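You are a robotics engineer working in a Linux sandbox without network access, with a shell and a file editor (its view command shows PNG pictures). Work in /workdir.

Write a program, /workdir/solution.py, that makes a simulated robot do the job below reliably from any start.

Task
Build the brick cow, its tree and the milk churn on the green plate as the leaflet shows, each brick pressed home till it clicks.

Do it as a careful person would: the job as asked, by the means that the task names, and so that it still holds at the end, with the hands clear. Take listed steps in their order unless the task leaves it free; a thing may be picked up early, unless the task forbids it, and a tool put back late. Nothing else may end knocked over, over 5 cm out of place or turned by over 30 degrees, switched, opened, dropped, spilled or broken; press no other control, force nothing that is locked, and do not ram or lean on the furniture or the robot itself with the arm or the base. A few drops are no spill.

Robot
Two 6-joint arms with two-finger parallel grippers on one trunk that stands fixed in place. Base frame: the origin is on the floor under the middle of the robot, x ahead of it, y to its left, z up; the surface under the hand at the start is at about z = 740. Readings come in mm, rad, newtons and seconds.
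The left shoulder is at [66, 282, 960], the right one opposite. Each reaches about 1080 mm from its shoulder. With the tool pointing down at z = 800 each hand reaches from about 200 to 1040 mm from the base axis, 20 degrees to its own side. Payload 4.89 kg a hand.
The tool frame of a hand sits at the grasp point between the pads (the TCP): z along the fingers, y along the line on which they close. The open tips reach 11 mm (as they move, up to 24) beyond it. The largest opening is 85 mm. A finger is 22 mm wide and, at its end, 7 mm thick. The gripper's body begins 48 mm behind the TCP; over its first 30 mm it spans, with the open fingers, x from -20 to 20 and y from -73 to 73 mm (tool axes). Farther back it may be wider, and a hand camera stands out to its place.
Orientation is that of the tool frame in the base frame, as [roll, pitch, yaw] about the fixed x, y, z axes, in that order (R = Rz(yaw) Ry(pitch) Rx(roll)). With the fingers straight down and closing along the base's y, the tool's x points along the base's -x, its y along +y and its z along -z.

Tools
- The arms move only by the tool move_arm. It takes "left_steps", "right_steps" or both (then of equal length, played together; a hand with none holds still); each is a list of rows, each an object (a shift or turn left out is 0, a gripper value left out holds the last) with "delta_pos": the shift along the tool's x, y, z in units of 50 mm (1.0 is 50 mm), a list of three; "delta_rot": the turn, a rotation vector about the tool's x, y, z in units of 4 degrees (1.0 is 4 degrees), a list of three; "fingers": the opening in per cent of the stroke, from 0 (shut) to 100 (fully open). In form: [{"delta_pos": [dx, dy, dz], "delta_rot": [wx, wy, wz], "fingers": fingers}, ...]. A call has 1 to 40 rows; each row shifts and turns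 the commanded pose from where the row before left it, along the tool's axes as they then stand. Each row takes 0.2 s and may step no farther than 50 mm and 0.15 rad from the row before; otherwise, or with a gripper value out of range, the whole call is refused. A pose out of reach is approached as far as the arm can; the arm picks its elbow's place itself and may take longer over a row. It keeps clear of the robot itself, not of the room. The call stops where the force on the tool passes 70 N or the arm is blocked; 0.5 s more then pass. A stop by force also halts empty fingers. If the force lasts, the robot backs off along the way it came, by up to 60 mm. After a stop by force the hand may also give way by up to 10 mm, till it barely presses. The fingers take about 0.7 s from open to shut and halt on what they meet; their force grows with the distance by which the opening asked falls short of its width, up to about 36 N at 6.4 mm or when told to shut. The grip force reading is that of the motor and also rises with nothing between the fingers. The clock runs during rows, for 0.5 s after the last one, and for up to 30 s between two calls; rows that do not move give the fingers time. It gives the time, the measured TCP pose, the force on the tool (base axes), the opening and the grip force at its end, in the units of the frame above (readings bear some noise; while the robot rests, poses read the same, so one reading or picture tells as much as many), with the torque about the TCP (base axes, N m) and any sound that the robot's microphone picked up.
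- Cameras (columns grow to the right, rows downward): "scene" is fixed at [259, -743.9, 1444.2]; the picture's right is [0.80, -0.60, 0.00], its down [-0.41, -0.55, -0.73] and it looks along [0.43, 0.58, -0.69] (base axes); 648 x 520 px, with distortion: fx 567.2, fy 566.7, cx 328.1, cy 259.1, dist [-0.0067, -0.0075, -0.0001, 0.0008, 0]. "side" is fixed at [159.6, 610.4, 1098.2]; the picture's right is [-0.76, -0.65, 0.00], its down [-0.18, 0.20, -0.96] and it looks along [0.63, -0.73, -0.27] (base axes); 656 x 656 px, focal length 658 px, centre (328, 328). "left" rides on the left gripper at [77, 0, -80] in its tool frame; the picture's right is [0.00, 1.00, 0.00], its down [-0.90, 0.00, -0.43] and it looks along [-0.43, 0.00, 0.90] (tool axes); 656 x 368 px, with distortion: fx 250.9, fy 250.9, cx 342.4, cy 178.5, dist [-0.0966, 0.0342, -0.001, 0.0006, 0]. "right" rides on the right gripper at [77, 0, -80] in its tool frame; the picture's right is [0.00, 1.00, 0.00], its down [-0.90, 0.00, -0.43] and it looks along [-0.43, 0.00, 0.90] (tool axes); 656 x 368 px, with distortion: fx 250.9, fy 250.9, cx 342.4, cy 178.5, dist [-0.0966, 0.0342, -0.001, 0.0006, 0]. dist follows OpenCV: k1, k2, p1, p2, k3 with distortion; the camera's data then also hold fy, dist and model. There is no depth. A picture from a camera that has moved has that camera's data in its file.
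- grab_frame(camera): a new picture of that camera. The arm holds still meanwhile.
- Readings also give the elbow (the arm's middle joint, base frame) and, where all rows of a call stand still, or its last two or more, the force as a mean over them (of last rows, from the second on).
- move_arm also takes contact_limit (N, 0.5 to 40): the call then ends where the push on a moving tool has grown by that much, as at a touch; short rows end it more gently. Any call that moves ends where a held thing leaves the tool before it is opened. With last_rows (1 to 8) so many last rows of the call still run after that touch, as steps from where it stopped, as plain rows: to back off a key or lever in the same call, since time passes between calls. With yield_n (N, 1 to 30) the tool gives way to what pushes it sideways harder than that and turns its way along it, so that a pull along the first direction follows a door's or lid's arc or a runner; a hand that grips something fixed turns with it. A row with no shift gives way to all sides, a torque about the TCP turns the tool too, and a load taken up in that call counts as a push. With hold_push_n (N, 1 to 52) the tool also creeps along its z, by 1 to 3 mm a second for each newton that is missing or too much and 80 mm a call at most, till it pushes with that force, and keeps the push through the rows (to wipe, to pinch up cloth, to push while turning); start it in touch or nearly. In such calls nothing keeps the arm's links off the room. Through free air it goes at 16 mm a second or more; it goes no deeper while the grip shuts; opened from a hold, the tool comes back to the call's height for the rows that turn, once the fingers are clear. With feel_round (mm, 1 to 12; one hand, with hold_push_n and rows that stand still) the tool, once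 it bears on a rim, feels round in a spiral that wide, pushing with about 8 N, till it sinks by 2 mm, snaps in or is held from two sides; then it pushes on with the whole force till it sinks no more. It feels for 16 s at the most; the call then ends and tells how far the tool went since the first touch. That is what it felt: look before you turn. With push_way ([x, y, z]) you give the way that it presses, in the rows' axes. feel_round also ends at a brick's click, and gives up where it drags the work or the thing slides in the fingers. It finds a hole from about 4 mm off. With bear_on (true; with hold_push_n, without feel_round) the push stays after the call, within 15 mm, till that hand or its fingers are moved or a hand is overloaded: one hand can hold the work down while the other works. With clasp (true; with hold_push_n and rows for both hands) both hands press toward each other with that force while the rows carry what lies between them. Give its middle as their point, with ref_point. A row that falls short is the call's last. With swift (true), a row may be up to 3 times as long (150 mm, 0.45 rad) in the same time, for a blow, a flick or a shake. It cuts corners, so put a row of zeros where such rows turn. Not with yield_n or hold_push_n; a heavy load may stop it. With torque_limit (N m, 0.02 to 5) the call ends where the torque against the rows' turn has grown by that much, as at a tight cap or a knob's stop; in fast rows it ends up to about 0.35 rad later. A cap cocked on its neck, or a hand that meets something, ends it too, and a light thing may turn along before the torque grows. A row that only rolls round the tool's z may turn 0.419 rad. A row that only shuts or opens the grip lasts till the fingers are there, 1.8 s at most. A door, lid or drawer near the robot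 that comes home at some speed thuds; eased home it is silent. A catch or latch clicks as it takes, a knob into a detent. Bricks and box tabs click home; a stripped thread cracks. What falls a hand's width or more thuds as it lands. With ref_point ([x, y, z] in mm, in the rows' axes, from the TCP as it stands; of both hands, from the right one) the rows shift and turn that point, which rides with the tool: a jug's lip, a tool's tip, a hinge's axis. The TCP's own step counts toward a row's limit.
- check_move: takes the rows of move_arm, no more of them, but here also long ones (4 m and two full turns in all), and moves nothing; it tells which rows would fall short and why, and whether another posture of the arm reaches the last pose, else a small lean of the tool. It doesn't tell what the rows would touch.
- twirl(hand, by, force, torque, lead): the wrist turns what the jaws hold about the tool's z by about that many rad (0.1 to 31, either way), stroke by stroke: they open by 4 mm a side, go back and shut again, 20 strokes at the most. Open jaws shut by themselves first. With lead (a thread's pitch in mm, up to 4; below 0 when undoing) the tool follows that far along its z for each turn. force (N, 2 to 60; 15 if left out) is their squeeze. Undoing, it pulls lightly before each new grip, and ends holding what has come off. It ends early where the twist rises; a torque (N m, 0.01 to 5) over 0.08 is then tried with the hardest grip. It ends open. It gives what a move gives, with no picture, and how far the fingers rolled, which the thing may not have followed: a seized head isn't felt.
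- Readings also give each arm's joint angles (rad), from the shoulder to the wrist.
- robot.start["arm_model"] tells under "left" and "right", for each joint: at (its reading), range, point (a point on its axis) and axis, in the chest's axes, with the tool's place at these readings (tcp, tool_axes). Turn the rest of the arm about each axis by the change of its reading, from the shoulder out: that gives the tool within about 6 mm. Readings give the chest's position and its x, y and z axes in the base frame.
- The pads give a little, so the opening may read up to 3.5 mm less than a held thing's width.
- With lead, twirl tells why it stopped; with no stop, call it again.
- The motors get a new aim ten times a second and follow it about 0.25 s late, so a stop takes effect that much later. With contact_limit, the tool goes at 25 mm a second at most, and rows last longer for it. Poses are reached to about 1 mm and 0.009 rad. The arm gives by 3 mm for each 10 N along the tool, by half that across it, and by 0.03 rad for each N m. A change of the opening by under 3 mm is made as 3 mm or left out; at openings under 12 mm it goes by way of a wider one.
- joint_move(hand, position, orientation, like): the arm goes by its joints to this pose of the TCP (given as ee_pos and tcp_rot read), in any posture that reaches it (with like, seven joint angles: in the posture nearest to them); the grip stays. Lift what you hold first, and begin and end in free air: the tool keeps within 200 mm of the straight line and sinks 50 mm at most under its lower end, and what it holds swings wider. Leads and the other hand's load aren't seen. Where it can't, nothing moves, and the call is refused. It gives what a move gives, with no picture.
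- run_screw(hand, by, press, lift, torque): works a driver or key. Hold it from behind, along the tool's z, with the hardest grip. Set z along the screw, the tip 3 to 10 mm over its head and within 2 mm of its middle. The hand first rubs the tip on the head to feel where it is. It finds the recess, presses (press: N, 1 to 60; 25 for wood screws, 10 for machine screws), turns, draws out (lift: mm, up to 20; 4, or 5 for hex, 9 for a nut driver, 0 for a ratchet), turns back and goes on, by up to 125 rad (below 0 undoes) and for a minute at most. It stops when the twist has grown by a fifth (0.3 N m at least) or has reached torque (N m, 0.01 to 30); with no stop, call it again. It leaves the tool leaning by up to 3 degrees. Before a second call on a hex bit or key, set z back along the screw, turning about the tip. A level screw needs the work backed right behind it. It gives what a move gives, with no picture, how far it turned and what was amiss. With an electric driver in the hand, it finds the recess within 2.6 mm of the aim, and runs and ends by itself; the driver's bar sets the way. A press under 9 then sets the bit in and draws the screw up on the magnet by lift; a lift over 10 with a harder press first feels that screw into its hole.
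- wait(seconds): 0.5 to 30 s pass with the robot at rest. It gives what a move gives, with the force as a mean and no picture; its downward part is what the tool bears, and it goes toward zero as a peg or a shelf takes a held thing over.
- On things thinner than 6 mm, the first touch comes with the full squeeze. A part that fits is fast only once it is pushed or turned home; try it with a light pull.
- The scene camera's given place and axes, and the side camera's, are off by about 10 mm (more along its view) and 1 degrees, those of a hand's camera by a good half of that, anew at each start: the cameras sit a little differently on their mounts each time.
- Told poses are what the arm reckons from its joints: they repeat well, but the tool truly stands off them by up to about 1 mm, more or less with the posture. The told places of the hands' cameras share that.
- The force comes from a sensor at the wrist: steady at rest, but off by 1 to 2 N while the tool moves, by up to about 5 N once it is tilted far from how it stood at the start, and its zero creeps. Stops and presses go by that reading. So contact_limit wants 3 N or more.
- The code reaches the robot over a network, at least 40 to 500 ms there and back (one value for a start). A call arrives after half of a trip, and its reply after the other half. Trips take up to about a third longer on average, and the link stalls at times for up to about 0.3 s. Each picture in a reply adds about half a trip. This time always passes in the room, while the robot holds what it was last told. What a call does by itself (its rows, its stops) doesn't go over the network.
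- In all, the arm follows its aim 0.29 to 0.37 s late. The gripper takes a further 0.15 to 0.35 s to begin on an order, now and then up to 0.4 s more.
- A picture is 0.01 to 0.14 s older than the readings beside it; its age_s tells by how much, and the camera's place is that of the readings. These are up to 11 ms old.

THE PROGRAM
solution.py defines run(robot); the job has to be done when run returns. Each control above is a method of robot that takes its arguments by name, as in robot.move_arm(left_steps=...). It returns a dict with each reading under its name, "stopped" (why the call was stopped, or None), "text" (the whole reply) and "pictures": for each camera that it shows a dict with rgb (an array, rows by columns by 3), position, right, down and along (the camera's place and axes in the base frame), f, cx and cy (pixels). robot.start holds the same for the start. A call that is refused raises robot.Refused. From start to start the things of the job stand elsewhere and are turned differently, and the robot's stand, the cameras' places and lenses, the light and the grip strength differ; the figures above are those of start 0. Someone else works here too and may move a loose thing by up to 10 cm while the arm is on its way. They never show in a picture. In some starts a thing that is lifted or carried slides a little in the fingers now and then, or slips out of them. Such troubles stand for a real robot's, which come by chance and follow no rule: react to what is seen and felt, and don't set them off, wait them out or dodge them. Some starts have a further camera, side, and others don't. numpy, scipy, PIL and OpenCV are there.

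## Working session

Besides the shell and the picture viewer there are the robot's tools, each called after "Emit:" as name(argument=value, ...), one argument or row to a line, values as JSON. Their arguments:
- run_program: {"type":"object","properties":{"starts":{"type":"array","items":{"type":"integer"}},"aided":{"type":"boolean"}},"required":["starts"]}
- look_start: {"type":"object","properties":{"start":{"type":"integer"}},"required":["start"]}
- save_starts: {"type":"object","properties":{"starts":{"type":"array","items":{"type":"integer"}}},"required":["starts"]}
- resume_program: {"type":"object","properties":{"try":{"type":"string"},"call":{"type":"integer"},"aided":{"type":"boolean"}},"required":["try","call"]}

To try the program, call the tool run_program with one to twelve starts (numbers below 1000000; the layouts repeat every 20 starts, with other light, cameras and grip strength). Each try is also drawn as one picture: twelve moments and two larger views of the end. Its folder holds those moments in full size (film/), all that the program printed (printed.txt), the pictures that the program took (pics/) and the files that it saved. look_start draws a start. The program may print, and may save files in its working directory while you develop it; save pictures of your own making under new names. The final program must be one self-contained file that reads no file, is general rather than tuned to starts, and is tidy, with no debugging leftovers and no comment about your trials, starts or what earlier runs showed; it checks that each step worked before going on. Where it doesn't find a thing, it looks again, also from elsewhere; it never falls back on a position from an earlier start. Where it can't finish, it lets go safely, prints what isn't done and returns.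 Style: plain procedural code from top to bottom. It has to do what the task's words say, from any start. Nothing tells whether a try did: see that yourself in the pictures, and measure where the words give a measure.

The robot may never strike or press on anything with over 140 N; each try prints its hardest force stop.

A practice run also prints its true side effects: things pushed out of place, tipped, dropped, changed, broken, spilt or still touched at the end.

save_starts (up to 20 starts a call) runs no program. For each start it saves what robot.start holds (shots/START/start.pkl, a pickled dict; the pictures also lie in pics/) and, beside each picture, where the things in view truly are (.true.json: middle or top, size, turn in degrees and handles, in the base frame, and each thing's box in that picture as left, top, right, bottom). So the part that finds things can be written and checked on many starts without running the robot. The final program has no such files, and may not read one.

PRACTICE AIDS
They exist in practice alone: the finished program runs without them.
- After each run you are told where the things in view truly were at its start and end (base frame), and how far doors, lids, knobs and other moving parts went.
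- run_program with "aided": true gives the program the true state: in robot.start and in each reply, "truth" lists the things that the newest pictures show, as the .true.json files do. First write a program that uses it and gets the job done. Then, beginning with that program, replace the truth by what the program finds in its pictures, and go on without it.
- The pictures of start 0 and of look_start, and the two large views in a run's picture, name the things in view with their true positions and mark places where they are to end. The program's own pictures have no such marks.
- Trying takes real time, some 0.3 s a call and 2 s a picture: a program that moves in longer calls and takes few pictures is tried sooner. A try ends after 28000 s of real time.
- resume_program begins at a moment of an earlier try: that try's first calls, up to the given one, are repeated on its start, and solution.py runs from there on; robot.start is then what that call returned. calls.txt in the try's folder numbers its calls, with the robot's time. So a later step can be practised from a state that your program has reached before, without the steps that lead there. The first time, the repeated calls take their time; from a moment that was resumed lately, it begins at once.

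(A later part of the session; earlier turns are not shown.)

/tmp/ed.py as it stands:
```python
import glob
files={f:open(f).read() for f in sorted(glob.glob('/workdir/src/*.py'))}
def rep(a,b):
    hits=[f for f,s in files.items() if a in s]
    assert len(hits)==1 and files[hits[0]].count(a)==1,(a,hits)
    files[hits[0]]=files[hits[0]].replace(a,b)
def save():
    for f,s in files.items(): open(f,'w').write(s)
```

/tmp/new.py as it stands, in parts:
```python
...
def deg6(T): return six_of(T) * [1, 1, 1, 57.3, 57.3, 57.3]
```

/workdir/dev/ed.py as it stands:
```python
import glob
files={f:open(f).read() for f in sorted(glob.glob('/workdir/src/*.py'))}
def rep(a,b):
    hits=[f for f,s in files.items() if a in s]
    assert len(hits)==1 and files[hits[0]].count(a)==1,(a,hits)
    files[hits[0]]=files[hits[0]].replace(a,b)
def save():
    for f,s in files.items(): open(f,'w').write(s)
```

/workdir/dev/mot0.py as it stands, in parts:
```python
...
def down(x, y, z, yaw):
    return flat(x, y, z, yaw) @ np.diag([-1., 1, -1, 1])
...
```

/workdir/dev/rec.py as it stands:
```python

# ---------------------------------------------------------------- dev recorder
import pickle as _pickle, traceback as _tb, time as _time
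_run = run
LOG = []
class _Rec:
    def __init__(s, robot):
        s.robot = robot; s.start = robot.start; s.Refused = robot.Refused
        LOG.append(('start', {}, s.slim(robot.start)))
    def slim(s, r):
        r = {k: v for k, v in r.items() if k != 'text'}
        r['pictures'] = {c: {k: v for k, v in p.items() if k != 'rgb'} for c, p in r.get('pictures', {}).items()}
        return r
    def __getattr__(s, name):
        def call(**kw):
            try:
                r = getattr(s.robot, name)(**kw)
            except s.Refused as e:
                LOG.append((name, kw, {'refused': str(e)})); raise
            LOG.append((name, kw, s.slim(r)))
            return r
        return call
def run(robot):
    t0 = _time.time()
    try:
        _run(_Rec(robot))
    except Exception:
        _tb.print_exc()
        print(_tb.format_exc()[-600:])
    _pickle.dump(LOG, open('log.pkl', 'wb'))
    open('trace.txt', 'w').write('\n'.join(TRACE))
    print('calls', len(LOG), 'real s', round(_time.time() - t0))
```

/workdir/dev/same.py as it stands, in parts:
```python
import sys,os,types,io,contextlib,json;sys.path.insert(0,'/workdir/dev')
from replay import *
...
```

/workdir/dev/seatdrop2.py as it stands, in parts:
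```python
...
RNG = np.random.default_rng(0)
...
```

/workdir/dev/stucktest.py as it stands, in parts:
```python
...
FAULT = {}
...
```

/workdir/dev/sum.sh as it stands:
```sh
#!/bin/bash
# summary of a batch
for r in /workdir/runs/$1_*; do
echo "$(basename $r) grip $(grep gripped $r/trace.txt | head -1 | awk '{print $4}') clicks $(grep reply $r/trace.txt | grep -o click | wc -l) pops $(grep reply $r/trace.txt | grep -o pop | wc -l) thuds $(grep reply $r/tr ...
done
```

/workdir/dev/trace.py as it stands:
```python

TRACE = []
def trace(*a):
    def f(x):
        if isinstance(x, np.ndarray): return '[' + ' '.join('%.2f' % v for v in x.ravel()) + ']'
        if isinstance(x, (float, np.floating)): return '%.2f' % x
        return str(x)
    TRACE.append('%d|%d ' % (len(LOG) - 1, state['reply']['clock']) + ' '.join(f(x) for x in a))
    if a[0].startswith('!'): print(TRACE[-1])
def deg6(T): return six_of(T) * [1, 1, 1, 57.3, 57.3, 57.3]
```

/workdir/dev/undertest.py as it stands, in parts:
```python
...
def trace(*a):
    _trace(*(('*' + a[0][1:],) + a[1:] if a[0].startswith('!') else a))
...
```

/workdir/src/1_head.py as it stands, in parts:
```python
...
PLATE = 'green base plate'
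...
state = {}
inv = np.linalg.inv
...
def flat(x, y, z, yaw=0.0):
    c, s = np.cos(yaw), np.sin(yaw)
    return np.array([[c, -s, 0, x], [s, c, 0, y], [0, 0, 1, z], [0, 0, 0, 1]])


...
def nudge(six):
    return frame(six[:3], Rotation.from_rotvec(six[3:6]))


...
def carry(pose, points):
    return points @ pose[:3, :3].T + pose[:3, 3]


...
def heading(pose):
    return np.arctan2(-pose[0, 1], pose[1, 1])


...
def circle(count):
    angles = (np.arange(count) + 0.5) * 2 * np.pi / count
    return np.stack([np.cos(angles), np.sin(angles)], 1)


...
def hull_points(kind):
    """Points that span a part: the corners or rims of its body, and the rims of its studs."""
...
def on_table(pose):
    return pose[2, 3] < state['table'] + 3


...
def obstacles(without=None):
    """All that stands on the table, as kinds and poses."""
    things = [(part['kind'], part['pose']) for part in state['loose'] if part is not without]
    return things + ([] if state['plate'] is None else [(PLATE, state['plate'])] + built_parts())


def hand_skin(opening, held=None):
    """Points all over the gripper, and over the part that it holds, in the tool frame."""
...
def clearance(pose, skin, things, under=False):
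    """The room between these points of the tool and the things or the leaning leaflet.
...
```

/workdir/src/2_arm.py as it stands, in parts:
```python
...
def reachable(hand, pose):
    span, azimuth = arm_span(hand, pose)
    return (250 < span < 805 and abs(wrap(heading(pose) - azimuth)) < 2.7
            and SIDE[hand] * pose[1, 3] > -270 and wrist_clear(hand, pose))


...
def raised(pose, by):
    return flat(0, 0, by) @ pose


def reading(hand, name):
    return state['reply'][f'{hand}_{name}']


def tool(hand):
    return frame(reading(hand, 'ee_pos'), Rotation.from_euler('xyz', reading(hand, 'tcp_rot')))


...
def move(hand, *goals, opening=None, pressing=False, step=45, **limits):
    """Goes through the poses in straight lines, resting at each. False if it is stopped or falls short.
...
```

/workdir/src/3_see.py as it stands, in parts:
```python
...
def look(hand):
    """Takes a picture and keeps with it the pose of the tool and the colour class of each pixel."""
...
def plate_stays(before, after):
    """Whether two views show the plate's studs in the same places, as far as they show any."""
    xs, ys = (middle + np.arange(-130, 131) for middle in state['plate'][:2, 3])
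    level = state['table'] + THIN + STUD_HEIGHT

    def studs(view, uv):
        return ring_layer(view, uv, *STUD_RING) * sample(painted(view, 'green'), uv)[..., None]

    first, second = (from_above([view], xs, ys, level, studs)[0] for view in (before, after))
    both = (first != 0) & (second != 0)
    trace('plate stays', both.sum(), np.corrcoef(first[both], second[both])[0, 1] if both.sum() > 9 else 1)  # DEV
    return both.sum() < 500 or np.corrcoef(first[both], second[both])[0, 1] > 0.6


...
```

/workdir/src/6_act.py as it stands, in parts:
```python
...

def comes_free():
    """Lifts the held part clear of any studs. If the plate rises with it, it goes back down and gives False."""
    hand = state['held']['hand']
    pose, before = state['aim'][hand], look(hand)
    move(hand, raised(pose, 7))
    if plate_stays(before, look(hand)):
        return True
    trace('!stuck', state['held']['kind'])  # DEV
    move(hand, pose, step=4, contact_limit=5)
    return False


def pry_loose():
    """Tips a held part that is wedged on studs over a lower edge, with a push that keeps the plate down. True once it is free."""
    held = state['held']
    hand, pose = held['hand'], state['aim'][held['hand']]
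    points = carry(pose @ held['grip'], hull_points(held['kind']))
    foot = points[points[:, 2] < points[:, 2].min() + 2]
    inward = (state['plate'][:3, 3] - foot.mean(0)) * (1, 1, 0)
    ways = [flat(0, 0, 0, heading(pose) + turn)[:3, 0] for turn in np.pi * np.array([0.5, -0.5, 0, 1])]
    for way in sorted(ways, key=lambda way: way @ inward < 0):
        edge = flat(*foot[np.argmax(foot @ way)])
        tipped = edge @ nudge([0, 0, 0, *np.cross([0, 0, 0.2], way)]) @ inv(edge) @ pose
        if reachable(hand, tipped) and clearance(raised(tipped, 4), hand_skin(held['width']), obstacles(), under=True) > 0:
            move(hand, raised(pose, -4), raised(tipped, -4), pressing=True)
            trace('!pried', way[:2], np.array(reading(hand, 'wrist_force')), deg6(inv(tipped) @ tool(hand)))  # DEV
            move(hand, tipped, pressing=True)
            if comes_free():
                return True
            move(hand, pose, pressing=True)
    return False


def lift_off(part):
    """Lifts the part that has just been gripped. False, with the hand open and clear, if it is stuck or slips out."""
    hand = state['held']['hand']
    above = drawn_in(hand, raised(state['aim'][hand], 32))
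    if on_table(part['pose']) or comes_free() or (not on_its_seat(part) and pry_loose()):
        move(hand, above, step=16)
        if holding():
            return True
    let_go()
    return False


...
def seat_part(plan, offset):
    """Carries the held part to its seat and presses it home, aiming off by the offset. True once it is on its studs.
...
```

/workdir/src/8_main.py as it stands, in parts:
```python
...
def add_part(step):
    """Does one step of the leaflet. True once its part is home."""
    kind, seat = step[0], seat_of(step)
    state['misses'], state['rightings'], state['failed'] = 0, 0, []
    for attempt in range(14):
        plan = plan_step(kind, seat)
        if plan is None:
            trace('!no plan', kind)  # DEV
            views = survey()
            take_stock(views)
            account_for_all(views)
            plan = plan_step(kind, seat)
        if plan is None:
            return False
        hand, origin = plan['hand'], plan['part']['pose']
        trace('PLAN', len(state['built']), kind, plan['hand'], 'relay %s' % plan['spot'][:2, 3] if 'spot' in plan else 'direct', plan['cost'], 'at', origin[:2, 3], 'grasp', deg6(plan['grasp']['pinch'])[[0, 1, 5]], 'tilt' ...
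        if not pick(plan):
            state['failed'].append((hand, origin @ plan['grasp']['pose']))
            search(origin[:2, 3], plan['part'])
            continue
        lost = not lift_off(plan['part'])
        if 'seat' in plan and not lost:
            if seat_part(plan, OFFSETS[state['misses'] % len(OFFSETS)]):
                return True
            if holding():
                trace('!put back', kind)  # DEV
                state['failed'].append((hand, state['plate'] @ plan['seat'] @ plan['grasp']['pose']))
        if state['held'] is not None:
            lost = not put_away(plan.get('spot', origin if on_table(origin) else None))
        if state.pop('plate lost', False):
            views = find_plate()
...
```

View /tmp/crop.png

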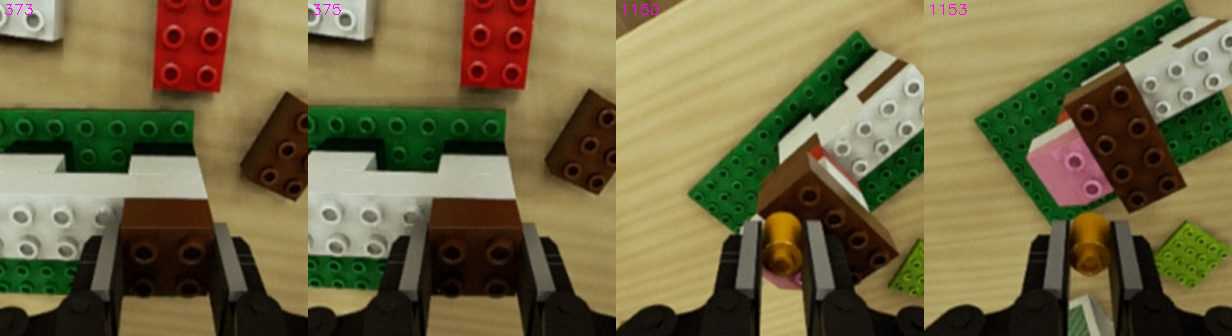

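```bash
cd /workdir; cat > /tmp/e2.py <<'E'
import sys,re;sys.path.insert(0,'/workdir/dev')
from ed import *
s=files['/workdir/src/6_act.py']
old=s[s.index('def comes_free():'):s.index('def lift_off(part):')]
rep(old,'''def comes_free():
    """Lifts the held part clear of any studs and shifts it a little. If the plate follows, it goes back and gives False."""
    held, things = state['held'], obstacles()
    hand, skin = held['hand'], hand_skin(held['width'], held)
    pose, before = state['aim'][hand], look(hand)
    lifted = raised(pose, 7)
    shifts = (flat(*shift, 0) @ lifted for shift in 7 * circle(12))
    move(hand, lifted, max(shifts, key=lambda aside: clearance(aside, skin, things, under=True)))
    free = plate_stays(before, look(hand))
    move(hand, lifted)
    if not free:
        trace('!stuck', state['held']['kind'])  # DEV
        move(hand, pose, step=4, contact_limit=5)
    return free


def pry_loose():
    """Levers a held part off the studs that it is wedged on, with a push that keeps the plate down. True once it is free."""
    held = state['held']
    hand, pose = held['hand'], state['aim'][held['hand']]
    points = carry(pose @ held['grip'], hull_points(held['kind']))
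    foot = points[points[:, 2] < points[:, 2].min() + 2]
    across = flat(0, 0, 0, heading(pose))[:3, 1]
    inward = across * np.copysign(1, across @ (state['plate'][:3, 3] - foot.mean(0)))
    things = [thing for thing in obstacles() if thing[0] != PLATE]
    for angle, way in product((0.35, 0.55), (inward, -inward)):
        edge = flat(*foot[np.argmax(foot @ way)])
        tipped = edge @ nudge([0, 0, 0, *np.cross([0, 0, angle], way)]) @ inv(edge) @ pose
        if reachable(hand, tipped) and clearance(raised(tipped, 4), hand_skin(held['width']), things, under=True) > 0:
            move(hand, raised(pose, -3), raised(tipped, -3), pressing=True, contact_limit=25)
            trace('!pried', angle, way @ inward, np.array(reading(hand, 'wrist_force')), deg6(inv(tipped) @ tool(hand)), reading(hand, 'gripper_width'))  # DEV
            move(hand, raised(tool(hand), 1), pressing=True)
            if comes_free():
                return True
            move(hand, pose, pressing=True, contact_limit=25)
    return False


''')
rep("""        if 'seat' in plan and not lost:
            if seat_part(""","""        if 'seat' in plan and on_table(origin) and not lost:
            if seat_part(""")
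rep("for attempt in range(14):","for attempt in range(16):")
rep("[0, 1] > 0.6\n","[0, 1] > 0.55\n")
save()
s=open('/workdir/dev/stucktest.py').read()
s=re.sub(r"FAULT.update\(own=.*","FAULT.update(own={5, int(RNG.choice([7, 8, 10])), int(RNG.choice([11, 12])), 13}, wrong={0, 2, int(RNG.choice([6, 9])), 15})",s)
open('/workdir/dev/stucktest.py','w').write(s)
E
python3 /tmp/e2.py; ./build.sh dev dev/stucktest.py; cat > dev/stuck.sh <<'E'
#!/bin/bash
for r in /workdir/runs/$1_*; do echo "$(basename $r): $(grep -E 'plate stays|FAULT|!pried|plate found' $r/trace.txt | sed -E 's/^([0-9]+)\|[0-9]+ plate stays ([0-9]+) /\1:/; s/^[0-9]+\|[0-9]+ !FAULT (\w+) (.*) h ([0-9.]+) click ([01]).*/ [\1 \2 \3 \4]/; s/.*!pried ([0-9.]+) (-?)1.00 \[\S+ \S+ (-?[0-9]+).*/p\2\1F\3/; s/.*plate found \[([0-9]+)\.00 (-?[0-9]+).*/(\1,\2)/' | tr '\n' ' ' | cut -c1-900)"; done
E
chmod +x dev/stuck.sh
```

```text
1975 solution.py
```

Emit:
run_program(
  starts=[241,255,249,244],
  aided=true,
)

```text
start 241: the program ran to its end; ended at 1557 s after 1092 calls; force stops 0; side effects: none; picture: runs/036_start241/film.png
truly, at the start (base frame, mm): green base plate middle [757.0, -238.0, 745.0], turned -7.0 degrees; black two-by-two brick middle [842.0, 182.0, 752.0], turned 177.0 degrees; black two-by-two brick middle [734.0, -591.0, 752.0], turned -116.0 degrees; white two-by-two brick middle [608.0, -173.0, 752.0], turned 91.0 degrees; white two-by-two brick middle [547.0, 126.0, 752.0], turned -177.0 degrees; white two-by-six brick middle [687.0, 190.0, 752.0], turned -93.0 degrees; brown two-by-two brick middle [566.0, 208.0, 752.0], turned 122.0 degrees; white two-by-two brick middle [819.0, 80.0, 752.0], turned -118.0 degrees; brown two-by-three brick middle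 [541.0, -53.0, 752.0], turned -41.0 degrees; white two-by-four building plate middle [523.0, -156.0, 745.0], turned -87.0 degrees; red two-by-three brick middle [694.0, 41.0, 752.0], turned -20.0 degrees; white two-by-four brick middle [538.0, -470.0, 752.0], turned -89.0 degrees; brown two-by-four brick middle [616.0, 381.0, 752.0], turned -73.0 degrees; pink two-by-two sloped brick middle [516.0, -379.0, 752.0], turned -148.0 degrees; yellow round brick middle [717.0, -347.0, 752.0], turned 152.0 degrees; yellow round brick middle [683.0, -365.0, 752.0], turned 88.0 degrees
truly, at the end (base frame, mm): green base plate middle [762.0, -236.0, 745.0], turned -9.0 degrees; black two-by-two brick middle [782.0, -207.0, 758.0], turned 172.0 degrees; black two-by-two brick middle [845.0, -216.0, 758.0], turned -99.0 degrees; white two-by-two brick middle [846.0, -216.0, 777.0], turned 81.0 degrees; white two-by-two brick middle [782.0, -207.0, 777.0], turned 172.0 degrees; white two-by-six brick middle [814.0, -211.0, 797.0], turned 171.0 degrees; brown two-by-two brick middle [846.0, -216.0, 816.0], turned 81.0 degrees; white two-by-two brick middle [814.0, -211.0, 816.0], turned 172.0 degrees; brown two-by-three brick middle [774.0, -205.0, 816.0], turned -9.0 degrees; white two-by-four building plate middle [830.0, -214.0, 829.0], turned 172.0 degrees; red two-by-three brick middle [774.0, -205.0, 835.0], turned -9.0 degrees; white two-by-four brick middle [767.0, -204.0, 854.0], turned -9.0 degrees; brown two-by-four brick middle [782.0, -206.0, 873.0], turned 81.0 degrees; pink two-by-two sloped brick middle [751.0, -201.0, 874.0], turned 171.0 degrees; yellow round brick middle [778.0, -181.0, 893.0], turned 173.0 degrees; yellow round brick middle [771.0, -229.0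, 893.0], turned 109.0 degrees
104|147 !FAULT wrong black 2x2 h 2.47 click 0 at [-64.00 48.00]
106|150 !search [814.50 -293.37]
118|160 !voted black 2x2 [820.00 -294.00 759.22] 5.49
130|179 !standing black 2x2 black 2x2 [814.00 -293.00]
130|179 !righting right width 31.80 approach [0.00 0.00 -1.00] release [0.00 0.00 -1.00] up [0.00 0.00 1.00] at [660.00 -430.00 739.22]
138|195 !stuck black 2x2
140|198 !pried 0.35 1.00 [-0.80 0.00 5.80] [-0.54 -0.58 0.35 -0.19 0.02 -0.03] 31.70
163|227 !plate found [756.00 -238.00 739.22 0.00 0.00 173.10]
184|254 !put back black 2x2
269|378 !FAULT wrong white 2x2 h -0.05 click 1 at [64.00 48.00]
271|381 !search [687.52 -277.70]
284|393 !voted white 2x2 [688.00 -278.00 751.22] 3.89
296|412 !standing white 2x2 white 2x2 [687.00 -277.00]
296|412 !righting right width 31.80 approach [0.00 0.00 -1.00] release [0.00 0.00 -1.00] up [0.00 0.00 1.00] at [660.00 -430.00 739.22]
304|427 !stuck white 2x2
306|431 !pried 0.35 1.00 [-0.50 0.20 7.20] [-0.29 -0.83 -0.49 0.24 -0.03 -0.02] 31.70
329|459 !plate found [757.00 -237.00 739.22 0.00 0.00 173.00]
394|551 !put back white 2x6
407|576 !put back white 2x6
443|633 !dropped brown 2x2
443|633 !search [630.30 119.70]
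563|800 !FAULT wrong white 2x4 plate h 2.82 click 0 at [64.00 48.00]
565|803 !search [688.78 -276.95]
578|814 !voted white 2x4 plate [712.00 -278.00 743.22] 4.18
590|834 !standing white 2x4 plate white 2x4 plate [689.00 -277.00]
590|834 !righting right width 31.80 approach [0.00 -0.00 -1.00] release [0.00 -0.00 -1.00] up [0.00 0.00 1.00] at [560.00 -170.00 739.22]
599|849 !stuck white 2x4 plate
601|852 !pried 0.35 1.00 [-1.00 0.10 6.10] [-0.37 0.27 0.16 -0.23 -0.10 -0.43] 31.70
624|880 !plate found [759.00 -238.00 739.22 0.00 0.00 172.69]
673|947 !put back white 2x4
722|1033 !put back brown 2x4
764|1096 !FAULT own pink slope h 2.44 click 0 at [16.00 -32.00]
766|1099 !search [746.85 -203.18]
778|1109 !voted pink slope [763.55 -203.08 851.22] 2.12
790|1128 !standing pink slope pink slope [748.00 -203.00]
800|1141 !stuck pink slope
803|1145 !dropped pink slope
805|1147 !landed [-0.36 -0.25 3.57 -0.09 0.36 0.10]
805|1147 !no click pink slope
820|1165 !no click pink slope
836|1183 !no click from above pink slope
901|1270 !FAULT own yellow round h 2.49 click 0 at [-8.00 -56.00]
939|1320 !no click yellow round
939|1320 !put back yellow round
The cow, the tree and the churn are built.
calls 1093 real s 828

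start 255: the program ran to its end; ended at 1555 s after 938 calls; force stops 0; side effects: none; picture: runs/036_start255/film.png
truly, at the start (base frame, mm): green base plate middle [690.0, -174.0, 745.0], turned -84.0 degrees; black two-by-two brick middle [805.0, -125.0, 752.0], turned -70.0 degrees; black two-by-two brick middle [592.0, -384.0, 752.0], turned -35.0 degrees; white two-by-two brick middle [753.0, -387.0, 752.0], turned -24.0 degrees; white two-by-two brick middle [853.0, 20.0, 752.0], turned 24.0 degrees; white two-by-six brick middle [732.0, 32.0, 752.0], turned 79.0 degrees; brown two-by-two brick middle [814.0, 141.0, 752.0], turned 142.0 degrees; white two-by-two brick middle [866.0, 338.0, 752.0], turned 70.0 degrees; brown two-by-three brick middle [625.0, -33.0, 752.0], turned 161.0 degrees; white two-by-four building plate middle [624.0, 171.0, 745.0], turned -170.0 degrees; red two-by-three brick middle [577.0, -96.0, 752.0], turned 4.0 degrees; white two-by-four brick middle [570.0, -188.0, 752.0], turned -91.0 degrees; brown two-by-four brick middle [633.0, 282.0, 752.0], turned -131.0 degrees; pink two-by-two sloped brick middle [844.0, -277.0, 752.0], turned 89.0 degrees; yellow round brick middle [782.0, -338.0, 752.0], turned -19.0 degrees; yellow round brick middle [562.0, -478.0, 752.0], turned -66.0 degrees
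truly, at the end (base frame, mm): green base plate middle [689.0, -172.0, 745.0], turned -84.0 degrees; black two-by-two brick middle [649.0, -96.0, 758.0], turned -84.0 degrees; black two-by-two brick middle [656.0, -159.0, 758.0], turned 6.0 degrees; white two-by-two brick middle [650.0, -96.0, 777.0], turned 6.0 degrees; white two-by-two brick middle [653.0, -128.0, 816.0], turned 6.0 degrees; white two-by-six brick middle [653.0, -128.0, 797.0], turned 96.0 degrees; brown two-by-two brick middle [650.0, -96.0, 816.0], turned -174.0 degrees; white two-by-two brick middle [656.0, -159.0, 777.0], turned 96.0 degrees; brown two-by-three brick middle [657.0, -167.0, 816.0], turned 96.0 degrees; white two-by-four building plate middle [651.0, -112.0, 829.0], turned -84.0 degrees; red two-by-three brick middle [657.0, -167.0, 835.0], turned 96.0 degrees; white two-by-four brick middle [658.0, -175.0, 854.0], turned 96.0 degrees; brown two-by-four brick middle [656.0, -159.0, 873.0], turned -174.0 degrees; pink two-by-two sloped brick middle [660.0, -191.0, 873.0], turned -84.0 degrees; yellow round brick middle [681.0, -165.0, 892.0], turned -13.0 degrees; yellow round brick middle [633.0, -170.0, 893.0], turned -34.0 degrees
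98|162 !FAULT wrong black 2x2 h 2.51 click 0 at [-16.00 0.00]
100|165 !search [688.14 -157.63]
112|178 !voted black 2x2 [688.00 -158.00 763.65] 3.67
124|200 !standing black 2x2 black 2x2 [688.00 -158.00]
124|200 !righting right width 31.80 approach [0.00 0.00 -1.00] release [0.00 0.00 -1.00] up [0.00 0.00 1.00] at [840.00 -70.00 739.65]
150|244 !plate found [689.00 -174.00 739.65 0.00 0.00 -83.89]
237|376 !FAULT wrong white 2x2 h 0.02 click 1 at [32.00 16.00]
239|380 !search [708.67 -203.13]
251|393 !voted white 2x2 [711.42 -202.98 743.65] 3.93
263|416 !standing white 2x2 white 2x2 [709.00 -203.00]
263|416 !righting right width 31.80 approach [0.00 0.00 -1.00] release [0.00 0.00 -1.00] up [0.00 0.00 1.00] at [720.00 -370.00 739.65]
271|432 !stuck white 2x2
273|436 !pried 0.35 1.00 [2.00 -1.70 6.40] [-0.28 -0.00 0.11 -0.23 -0.17 0.19] 31.50
296|468 !plate found [690.00 -173.00 739.65 0.00 0.00 -84.10]
391|624 !FAULT own brown 2x2 h 0.54 click 0 at [-80.00 -32.00]
403|640 !stuck brown 2x2
406|645 !dropped brown 2x2
408|647 !landed [-0.32 -0.05 2.76 0.01 0.01 -0.47]
408|647 !no click brown 2x2
443|702 !FAULT wrong white 2x2 h 1.58 click 0 at [48.00 -48.00]
445|705 !search [646.98 -225.58]
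458|724 !voted white 2x2 [652.00 -226.00 743.65] 3.92
470|747 !standing white 2x2 white 2x2 [647.00 -225.00]
470|747 !righting right width 31.80 approach [-0.00 0.00 -1.00] release [-0.00 0.00 -1.00] up [0.00 0.00 1.00] at [580.00 -350.00 739.65]
478|765 !stuck white 2x2
480|769 !pried 0.35 1.00 [0.30 0.30 6.40] [-0.02 -0.21 -0.16 0.13 0.06 -0.25] 31.50
503|803 !plate found [690.00 -173.00 739.65 0.00 0.00 -84.57]
524|835 !put back white 2x2
636|1034 !FAULT own white 2x4 h 0.68 click 0 at [0.00 -32.00]
648|1051 !stuck white 2x4
651|1056 !dropped white 2x4
653|1057 !landed [-0.21 -0.66 1.28 -0.04 -0.05 -0.07]
653|1057 !no click white 2x4
689|1118 !FAULT own brown 2x4 h 0.84 click 0 at [-16.00 -32.00]
701|1134 !stuck brown 2x4
704|1139 !dropped brown 2x4
706|1141 !landed [-0.39 -0.33 0.88 -0.07 -0.13 -0.06]
706|1141 !no click brown 2x4
730|1186 !put back pink slope
770|1267 !FAULT own yellow round h 2.22 click 0 at [-8.00 -56.00]
The cow, the tree and the churn are built.
calls 939 real s 781

start 249: the program ran to its end; ended at 1524 s after 1090 calls; force stops 0; side effects: none; picture: runs/036_start249/film.png
truly, at the start (base frame, mm): green base plate middle [600.0, -33.0, 745.0], turned -165.0 degrees; black two-by-two brick middle [658.0, 100.0, 752.0], turned -71.0 degrees; black two-by-two brick middle [758.0, -1.0, 752.0], turned -51.0 degrees; white two-by-two brick middle [562.0, -165.0, 752.0], turned -118.0 degrees; white two-by-two brick middle [820.0, 433.0, 752.0], turned -102.0 degrees; white two-by-six brick middle [835.0, -72.0, 752.0], turned 178.0 degrees; brown two-by-two brick middle [628.0, 166.0, 752.0], turned -76.0 degrees; white two-by-two brick middle [550.0, 485.0, 752.0], turned 165.0 degrees; brown two-by-three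 brick middle [576.0, 101.0, 752.0], turned -169.0 degrees; white two-by-four building plate middle [881.0, 139.0, 745.0], turned -29.0 degrees; red two-by-three brick middle [754.0, 134.0, 752.0], turned 47.0 degrees; white two-by-four brick middle [582.0, -264.0, 752.0], turned 101.0 degrees; brown two-by-four brick middle [733.0, 401.0, 752.0], turned 17.0 degrees; pink two-by-two sloped brick middle [691.0, -287.0, 752.0], turned -69.0 degrees; yellow round brick middle [522.0, -221.0, 752.0], turned 38.0 degrees; yellow round brick middle [532.0, -277.0, 752.0], turned -78.0 degrees
truly, at the end (base frame, mm): green base plate middle [599.0, -30.0, 745.0], turned -169.0 degrees; black two-by-two brick middle [671.0, 17.0, 758.0], turned -79.0 degrees; black two-by-two brick middle [609.0, 4.0, 758.0], turned -79.0 degrees; white two-by-two brick middle [671.0, 17.0, 777.0], turned -79.0 degrees; white two-by-two brick middle [609.0, 4.0, 777.0], turned -79.0 degrees; white two-by-six brick middle [640.0, 11.0, 797.0], turned -169.0 degrees; brown two-by-two brick middle [671.0, 17.0, 816.0], turned -79.0 degrees; white two-by-two brick middle [640.0, 11.0, 816.0], turned -169.0 degrees; brown two-by-three brick middle [601.0, 3.0, 816.0], turned -169.0 degrees; white two-by-four building plate middle [656.0, 14.0, 829.0], turned 11.0 degrees; red two-by-three brick middle [601.0, 3.0, 835.0], turned 11.0 degrees; white two-by-four brick middle [593.0, 1.0, 854.0], turned -169.0 degrees; brown two-by-four brick middle [609.0, 5.0, 873.0], turned -79.0 degrees; pink two-by-two sloped brick middle [577.0, -2.0, 873.0], turned -169.0 degrees; yellow round brick middle [605.0, -21.0, 893.0], turned 49.0 degrees; yellow round brick middle [596.0, 26.0, 893.0], turned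 -30.0 degrees
lack 2x2 h -0.96 click 1 at [-48.00 48.00]
109|152 !search [659.00 -67.74]
121|162 !voted black 2x2 [660.00 -70.00 760.06] 3.68
133|182 !standing black 2x2 black 2x2 [659.00 -68.00]
133|182 !righting right width 31.80 approach [0.00 0.00 -1.00] release [0.00 0.00 -1.00] up [0.00 0.00 1.00] at [640.00 -190.00 740.06]
141|196 !stuck black 2x2
143|199 !pried 0.35 1.00 [-1.10 -1.50 7.60] [0.38 -0.09 -0.18 -0.04 -0.01 0.06] 32.10
166|227 !plate found [601.00 -33.00 740.06 -0.00 -0.00 -166.92]
244|329 !FAULT wrong white 2x2 h 0.72 click 0 at [64.00 16.00]
246|332 !search [541.57 -62.04]
258|342 !voted white 2x2 [542.43 -62.19 756.06] 3.89
270|362 !standing white 2x2 white 2x2 [542.00 -62.00]
270|362 !righting right width 31.80 approach [0.00 0.00 -1.00] release [0.00 0.00 -1.00] up [0.00 0.00 1.00] at [640.00 -190.00 740.06]
278|376 !stuck white 2x2
280|379 !pried 0.35 1.00 [0.20 -0.90 5.70] [-0.49 -0.60 0.46 -0.09 -0.08 -0.11] 31.60
303|407 !plate found [601.00 -32.00 740.06 -0.00 -0.00 -167.29]
397|542 !FAULT own brown 2x2 h 0.51 click 0 at [-80.00 -32.00]
409|555 !stuck brown 2x2
412|560 !dropped brown 2x2
414|561 !landed [-0.23 0.18 2.85 0.26 -0.07 -0.24]
414|561 !no click brown 2x2
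451|614 !FAULT wrong white 2x2 h 0.47 click 1 at [48.00 16.00]
453|617 !search [553.99 -57.46]
466|628 !voted white 2x2 [555.59 -57.62 752.06] 3.89
478|648 !standing white 2x2 white 2x2 [554.00 -57.00]
478|648 !righting right width 31.80 approach [0.00 0.00 -1.00] release [0.00 0.00 -1.00] up [0.00 0.00 1.00] at [640.00 -190.00 740.06]
487|666 !stuck white 2x2
489|670 !pried 0.35 1.00 [-1.40 0.10 7.70] [-0.25 -0.14 -1.04 -0.45 -0.05 -0.21] 31.60
512|697 !plate found [599.00 -30.00 740.06 -0.00 -0.00 -168.32]
562|763 !FAULT own brown 2x3 h 1.00 click 0 at [-8.00 -32.00]
574|777 !stuck brown 2x3
577|781 !dropped brown 2x3
579|782 !landed [0.29 0.01 2.63 0.20 0.01 -0.23]
579|782 !no click brown 2x3
718|987 !FAULT own pink slope h 2.60 click 0 at [16.00 -32.00]
720|990 !search [576.67 -1.44]
732|1001 !voted pink slope [584.79 -8.15 872.06] 2.04
744|1021 !standing pink slope pink slope [578.00 -1.00]
797|1102 !FAULT own yellow round h 2.53 click 0 at [-8.00 -56.00]
799|1105 !search [596.43 27.73]
811|1116 !voted yellow round [597.14 24.44 892.06] 0.92
862|1167 !voted yellow round [597.14 24.44 892.06] 0.94
914|1227 !voted yellow round [597.14 28.44 888.06] 2.01
926|1254 !standing yellow round yellow round [597.00 27.00]
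The cow, the tree and the churn are built.
calls 1091 real s 810

start 244: the program ran to its end; ended at 1668 s after 1082 calls; force stops 0; side effects: none; picture: runs/036_start244/film.png
truly, at the start (base frame, mm): green base plate middle [558.0, -151.0, 745.0], turned -89.0 degrees; black two-by-two brick middle [698.0, -210.0, 752.0], turned 148.0 degrees; black two-by-two brick middle [451.0, -384.0, 752.0], turned -39.0 degrees; white two-by-two brick middle [427.0, -81.0, 752.0], turned 155.0 degrees; white two-by-two brick middle [675.0, -148.0, 752.0], turned -173.0 degrees; white two-by-six brick middle [495.0, 224.0, 752.0], turned 81.0 degrees; brown two-by-two brick middle [684.0, -11.0, 752.0], turned -132.0 degrees; white two-by-two brick middle [630.0, 69.0, 752.0], turned -178.0 degrees; brown two-by-three brick middle [693.0, 216.0, 752.0], turned -9.0 degrees; white two-by-four building plate middle [435.0, 388.0, 745.0], turned -142.0 degrees; red two-by-three brick middle [485.0, 47.0, 752.0], turned 178.0 degrees; white two-by-four brick middle [631.0, -324.0, 752.0], turned -10.0 degrees; brown two-by-four brick middle [518.0, 350.0, 752.0], turned 118.0 degrees; pink two-by-two sloped brick middle [599.0, -465.0, 752.0], turned 134.0 degrees; yellow round brick middle [531.0, -295.0, 752.0], turned 142.0 degrees; yellow round brick middle [589.0, -592.0, 752.0], turned 85.0 degrees
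truly, at the end (base frame, mm): green base plate middle [558.0, -152.0, 745.0], turned -92.0 degrees; black two-by-two brick middle [590.0, -169.0, 758.0], turned 178.0 degrees; black two-by-two brick middle [588.0, -233.0, 758.0], turned -2.0 degrees; white two-by-two brick middle [589.0, -201.0, 816.0], turned -92.0 degrees; white two-by-two brick middle [588.0, -233.0, 777.0], turned 178.0 degrees; white two-by-six brick middle [589.0, -201.0, 797.0], turned 88.0 degrees; brown two-by-two brick middle [588.0, -233.0, 816.0], turned 178.0 degrees; white two-by-two brick middle [590.0, -169.0, 777.0], turned 178.0 degrees; brown two-by-three brick middle [591.0, -161.0, 816.0], turned -92.0 degrees; white two-by-four building plate middle [589.0, -217.0, 829.0], turned 88.0 degrees; red two-by-three brick middle [591.0, -161.0, 835.0], turned 88.0 degrees; white two-by-four brick middle [591.0, -153.0, 854.0], turned 88.0 degrees; brown two-by-four brick middle [591.0, -169.0, 873.0], turned 178.0 degrees; pink two-by-two sloped brick middle [592.0, -137.0, 873.0], turned 88.0 degrees; yellow round brick middle [615.0, -162.0, 892.0], turned 169.0 degrees; yellow round brick middle [567.0, -160.0, 893.0], turned 100.0 degrees
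39.89]
150|229 !stuck black 2x2
152|232 !pried 0.35 1.00 [-0.50 -0.20 5.80] [-0.51 0.15 0.12 0.26 -0.16 0.00] 31.50
175|265 !plate found [557.00 -151.00 739.89 0.00 0.00 90.01]
264|390 !FAULT wrong white 2x2 h 0.90 click 0 at [64.00 -32.00]
266|394 !search [588.91 -87.01]
278|406 !voted white 2x2 [592.00 -86.00 751.89] 3.91
290|428 !standing white 2x2 white 2x2 [589.00 -87.00]
290|428 !righting right width 31.80 approach [0.00 0.00 -1.00] release [0.00 0.00 -1.00] up [0.00 0.00 1.00] at [720.00 -90.00 739.89]
298|443 !stuck white 2x2
300|447 !pried 0.35 1.00 [-2.40 0.50 5.80] [-0.66 -0.24 -0.20 0.07 -0.15 -0.15] 31.50
323|478 !plate found [558.00 -152.00 739.89 0.00 0.00 90.01]
424|626 !FAULT own brown 2x2 h 2.49 click 0 at [-80.00 -32.00]
426|630 !search [590.71 -231.81]
438|642 !voted brown 2x2 [591.79 -233.97 811.89] 3.59
450|663 !standing brown 2x2 brown 2x2 [591.00 -232.00]
460|680 !stuck brown 2x2
463|684 !dropped brown 2x2
465|686 !landed [0.50 0.58 3.15 -0.02 -0.30 0.07]
465|686 !no click brown 2x2
503|739 !FAULT wrong white 2x2 h 0.51 click 0 at [80.00 0.00]
505|742 !search [557.27 -71.24]
518|757 !voted white 2x2 [559.62 -73.24 743.89] 3.90
530|778 !standing white 2x2 white 2x2 [557.00 -71.00]
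530|778 !righting right width 31.80 approach [0.00 0.00 -1.00] release [0.00 0.00 -1.00] up [0.00 0.00 1.00] at [660.00 30.00 739.89]
538|794 !stuck white 2x2
540|797 !pried 0.35 -1.00 [-1.70 -2.20 5.80] [-0.24 0.97 0.66 -0.42 -0.27 0.26] 31.50
545|802 !stuck white 2x2
548|809 !pried 0.55 -1.00 [-1.60 -1.80 7.40] [0.05 0.99 1.12 0.04 0.09 0.24] 31.50
553|814 !stuck white 2x2
570|837 !plate found [557.00 -151.00 739.89 0.00 0.00 90.01]
582|850 !voted white 2x2 [559.00 -73.00 743.89] 3.90
594|872 !standing white 2x2 white 2x2 [557.00 -71.00]
594|872 !righting right width 31.80 approach [0.00 0.00 -1.00] release [0.00 0.00 -1.00] up [0.00 0.00 1.00] at [660.00 30.00 739.89]
602|889 !stuck white 2x2
604|893 !pried 0.35 1.00 [-1.50 1.00 8.60] [-0.41 -0.93 0.06 0.26 0.15 -0.15] 31.50
627|925 !plate found [558.00 -152.00 739.89 0.00 0.00 90.01]
686|1014 !FAULT own brown 2x3 h 1.08 click 0 at [-8.00 -32.00]
698|1034 !stuck brown 2x3
701|1038 !dropped brown 2x3
703|1044 !landed [0.38 0.19 2.43 0.22 -0.12 -0.34]
703|1044 !no click brown 2x3
816|1225 !FAULT own brown 2x4 h 2.56 click 0 at [-16.00 -32.00]
894|1351 !FAULT own yellow round h 2.28 click 0 at [-8.00 -56.00]
1022|1568 !search [439.00 -201.00]
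The cow, the tree and the churn are built.
calls 1083 real s 849
```

```bash
cd /workdir; dev/stuck.sh 036; dev/sum.sh 036 | cut -c1-62
```

```text
036_start241:  [wrong black 2x2 2.47 0] 137:-0.09 p0.35F5 144:0.89 (756,-238) 269|378 !FAULT wrong white 2x2 h -0.05 click 1 at [64.00 48.00] 303:-0.04 p0.35F7 310:0.90 (757,-237)  [wrong white 2x4 plate 2.82 0] 598:0.16 p0.35F6 605:0.89 (759,-238)  [own pink slope 2.44 0] 799:0.38 845:0.86  [own yellow round 2.49 0] 912:0.87 938:0.86 
036_start244: 115|176 !FAULT wrong black 2x2 h -0.10 click 1 at [48.00 0.00] 149:-0.03 p0.35F5 156:0.92 (557,-151)  [wrong white 2x2 0.90 0] 297:-0.09 p0.35F5 304:0.91 (558,-152)  [own brown 2x2 2.49 0] 459:0.05  [wrong white 2x2 0.51 0] 537:0.11 p-0.35F5 544:0.22 p-0.55F7 552:0.26 (557,-151) 601:0.02 p0.35F8 608:0.92 (558,-152)  [own brown 2x3 1.08 0] 697:0.04  [own brown 2x4 2.56 0] 827:0.66  [own yellow round 2.28 0] 905:0.74 
036_start249: 107|149 !FAULT wrong black 2x2 h -0.96 click 1 at [-48.00 48.00] 140:0.28 p0.35F7 147:0.92 (601,-33)  [wrong white 2x2 0.72 0] 277:0.26 p0.35F5 284:0.84 (601,-32)  [own brown 2x2 0.51 0] 408:0.17  [wrong white 2x2 0.47 1] 486:0.10 p0.35F7 493:0.85 (599,-30)  [own brown 2x3 1.00 0] 573:-0.03  [own pink slope 2.60 0] 753:0.80  [own yellow round 2.53 0] 935:0.87 
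036_start255:  [wrong black 2x2 2.51 0] 131:0.91 (689,-174)  [wrong white 2x2 0.02 1] 270:-0.00 p0.35F6 277:0.93 (690,-173)  [own brown 2x2 0.54 0] 402:0.11  [wrong white 2x2 1.58 0] 477:-0.04 p0.35F6 484:0.93 (690,-173)  [own white 2x4 0.68 0] 647:0.08  [own brown 2x4 0.84 0] 700:0.16  [own yellow round 2.22 0] 781:0.71 
036_start241 grip 44.30 clicks 21 pops 1 thuds 0 t 1088|1550: 
036_start244 grip 24.70 clicks 21 pops 1 thuds 0 t 1078|1660: 
036_start249 grip 22.90 clicks 22 pops 2 thuds 0 t 1086|1518: 
036_start255 grip 27.90 clicks 21 pops 1 thuds 0 t 934|1547: 9
```

```bash
cd /workdir && cp -r src dev/src_036 && ./build.sh final && python3 dev/lint.py; awk 'length>125' solution.py | wc -l; grep -n "trace\|deg6\|DEV" solution.py | head; wc -l solution.py; cat build.sh
```

```text
1844 solution.py
unused top {'run'}
{'heard': 12, 'work area': 2, 'built': 17, 'rays': 4, 'robot': 3, 'mount': 5, 'wood': 3, 'reply': 5, 'plate lost': 4, 'misses': 4, 'busy': 9, 'table': 25, 'held': 26, 'foot': 8, 'plate': 41, 'search area': 2, 'failed': 5, 'rightings': 4, 'aim': 18, 'loose': 18, 'skins': 5}
triple blank []
0
1844 solution.py
#!/bin/bash
cd /workdir
if [ "$1" = final ]; then cat src/[1-9]_*.py | grep -v '# DEV$' > solution.py
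else (cat src/[1-9]_*.py dev/trace.py dev/rec.py; [ -n "$2" ] && cat "$2") > solution.py; fi
python3 -m py_compile solution.py && wc -l solution.py
```

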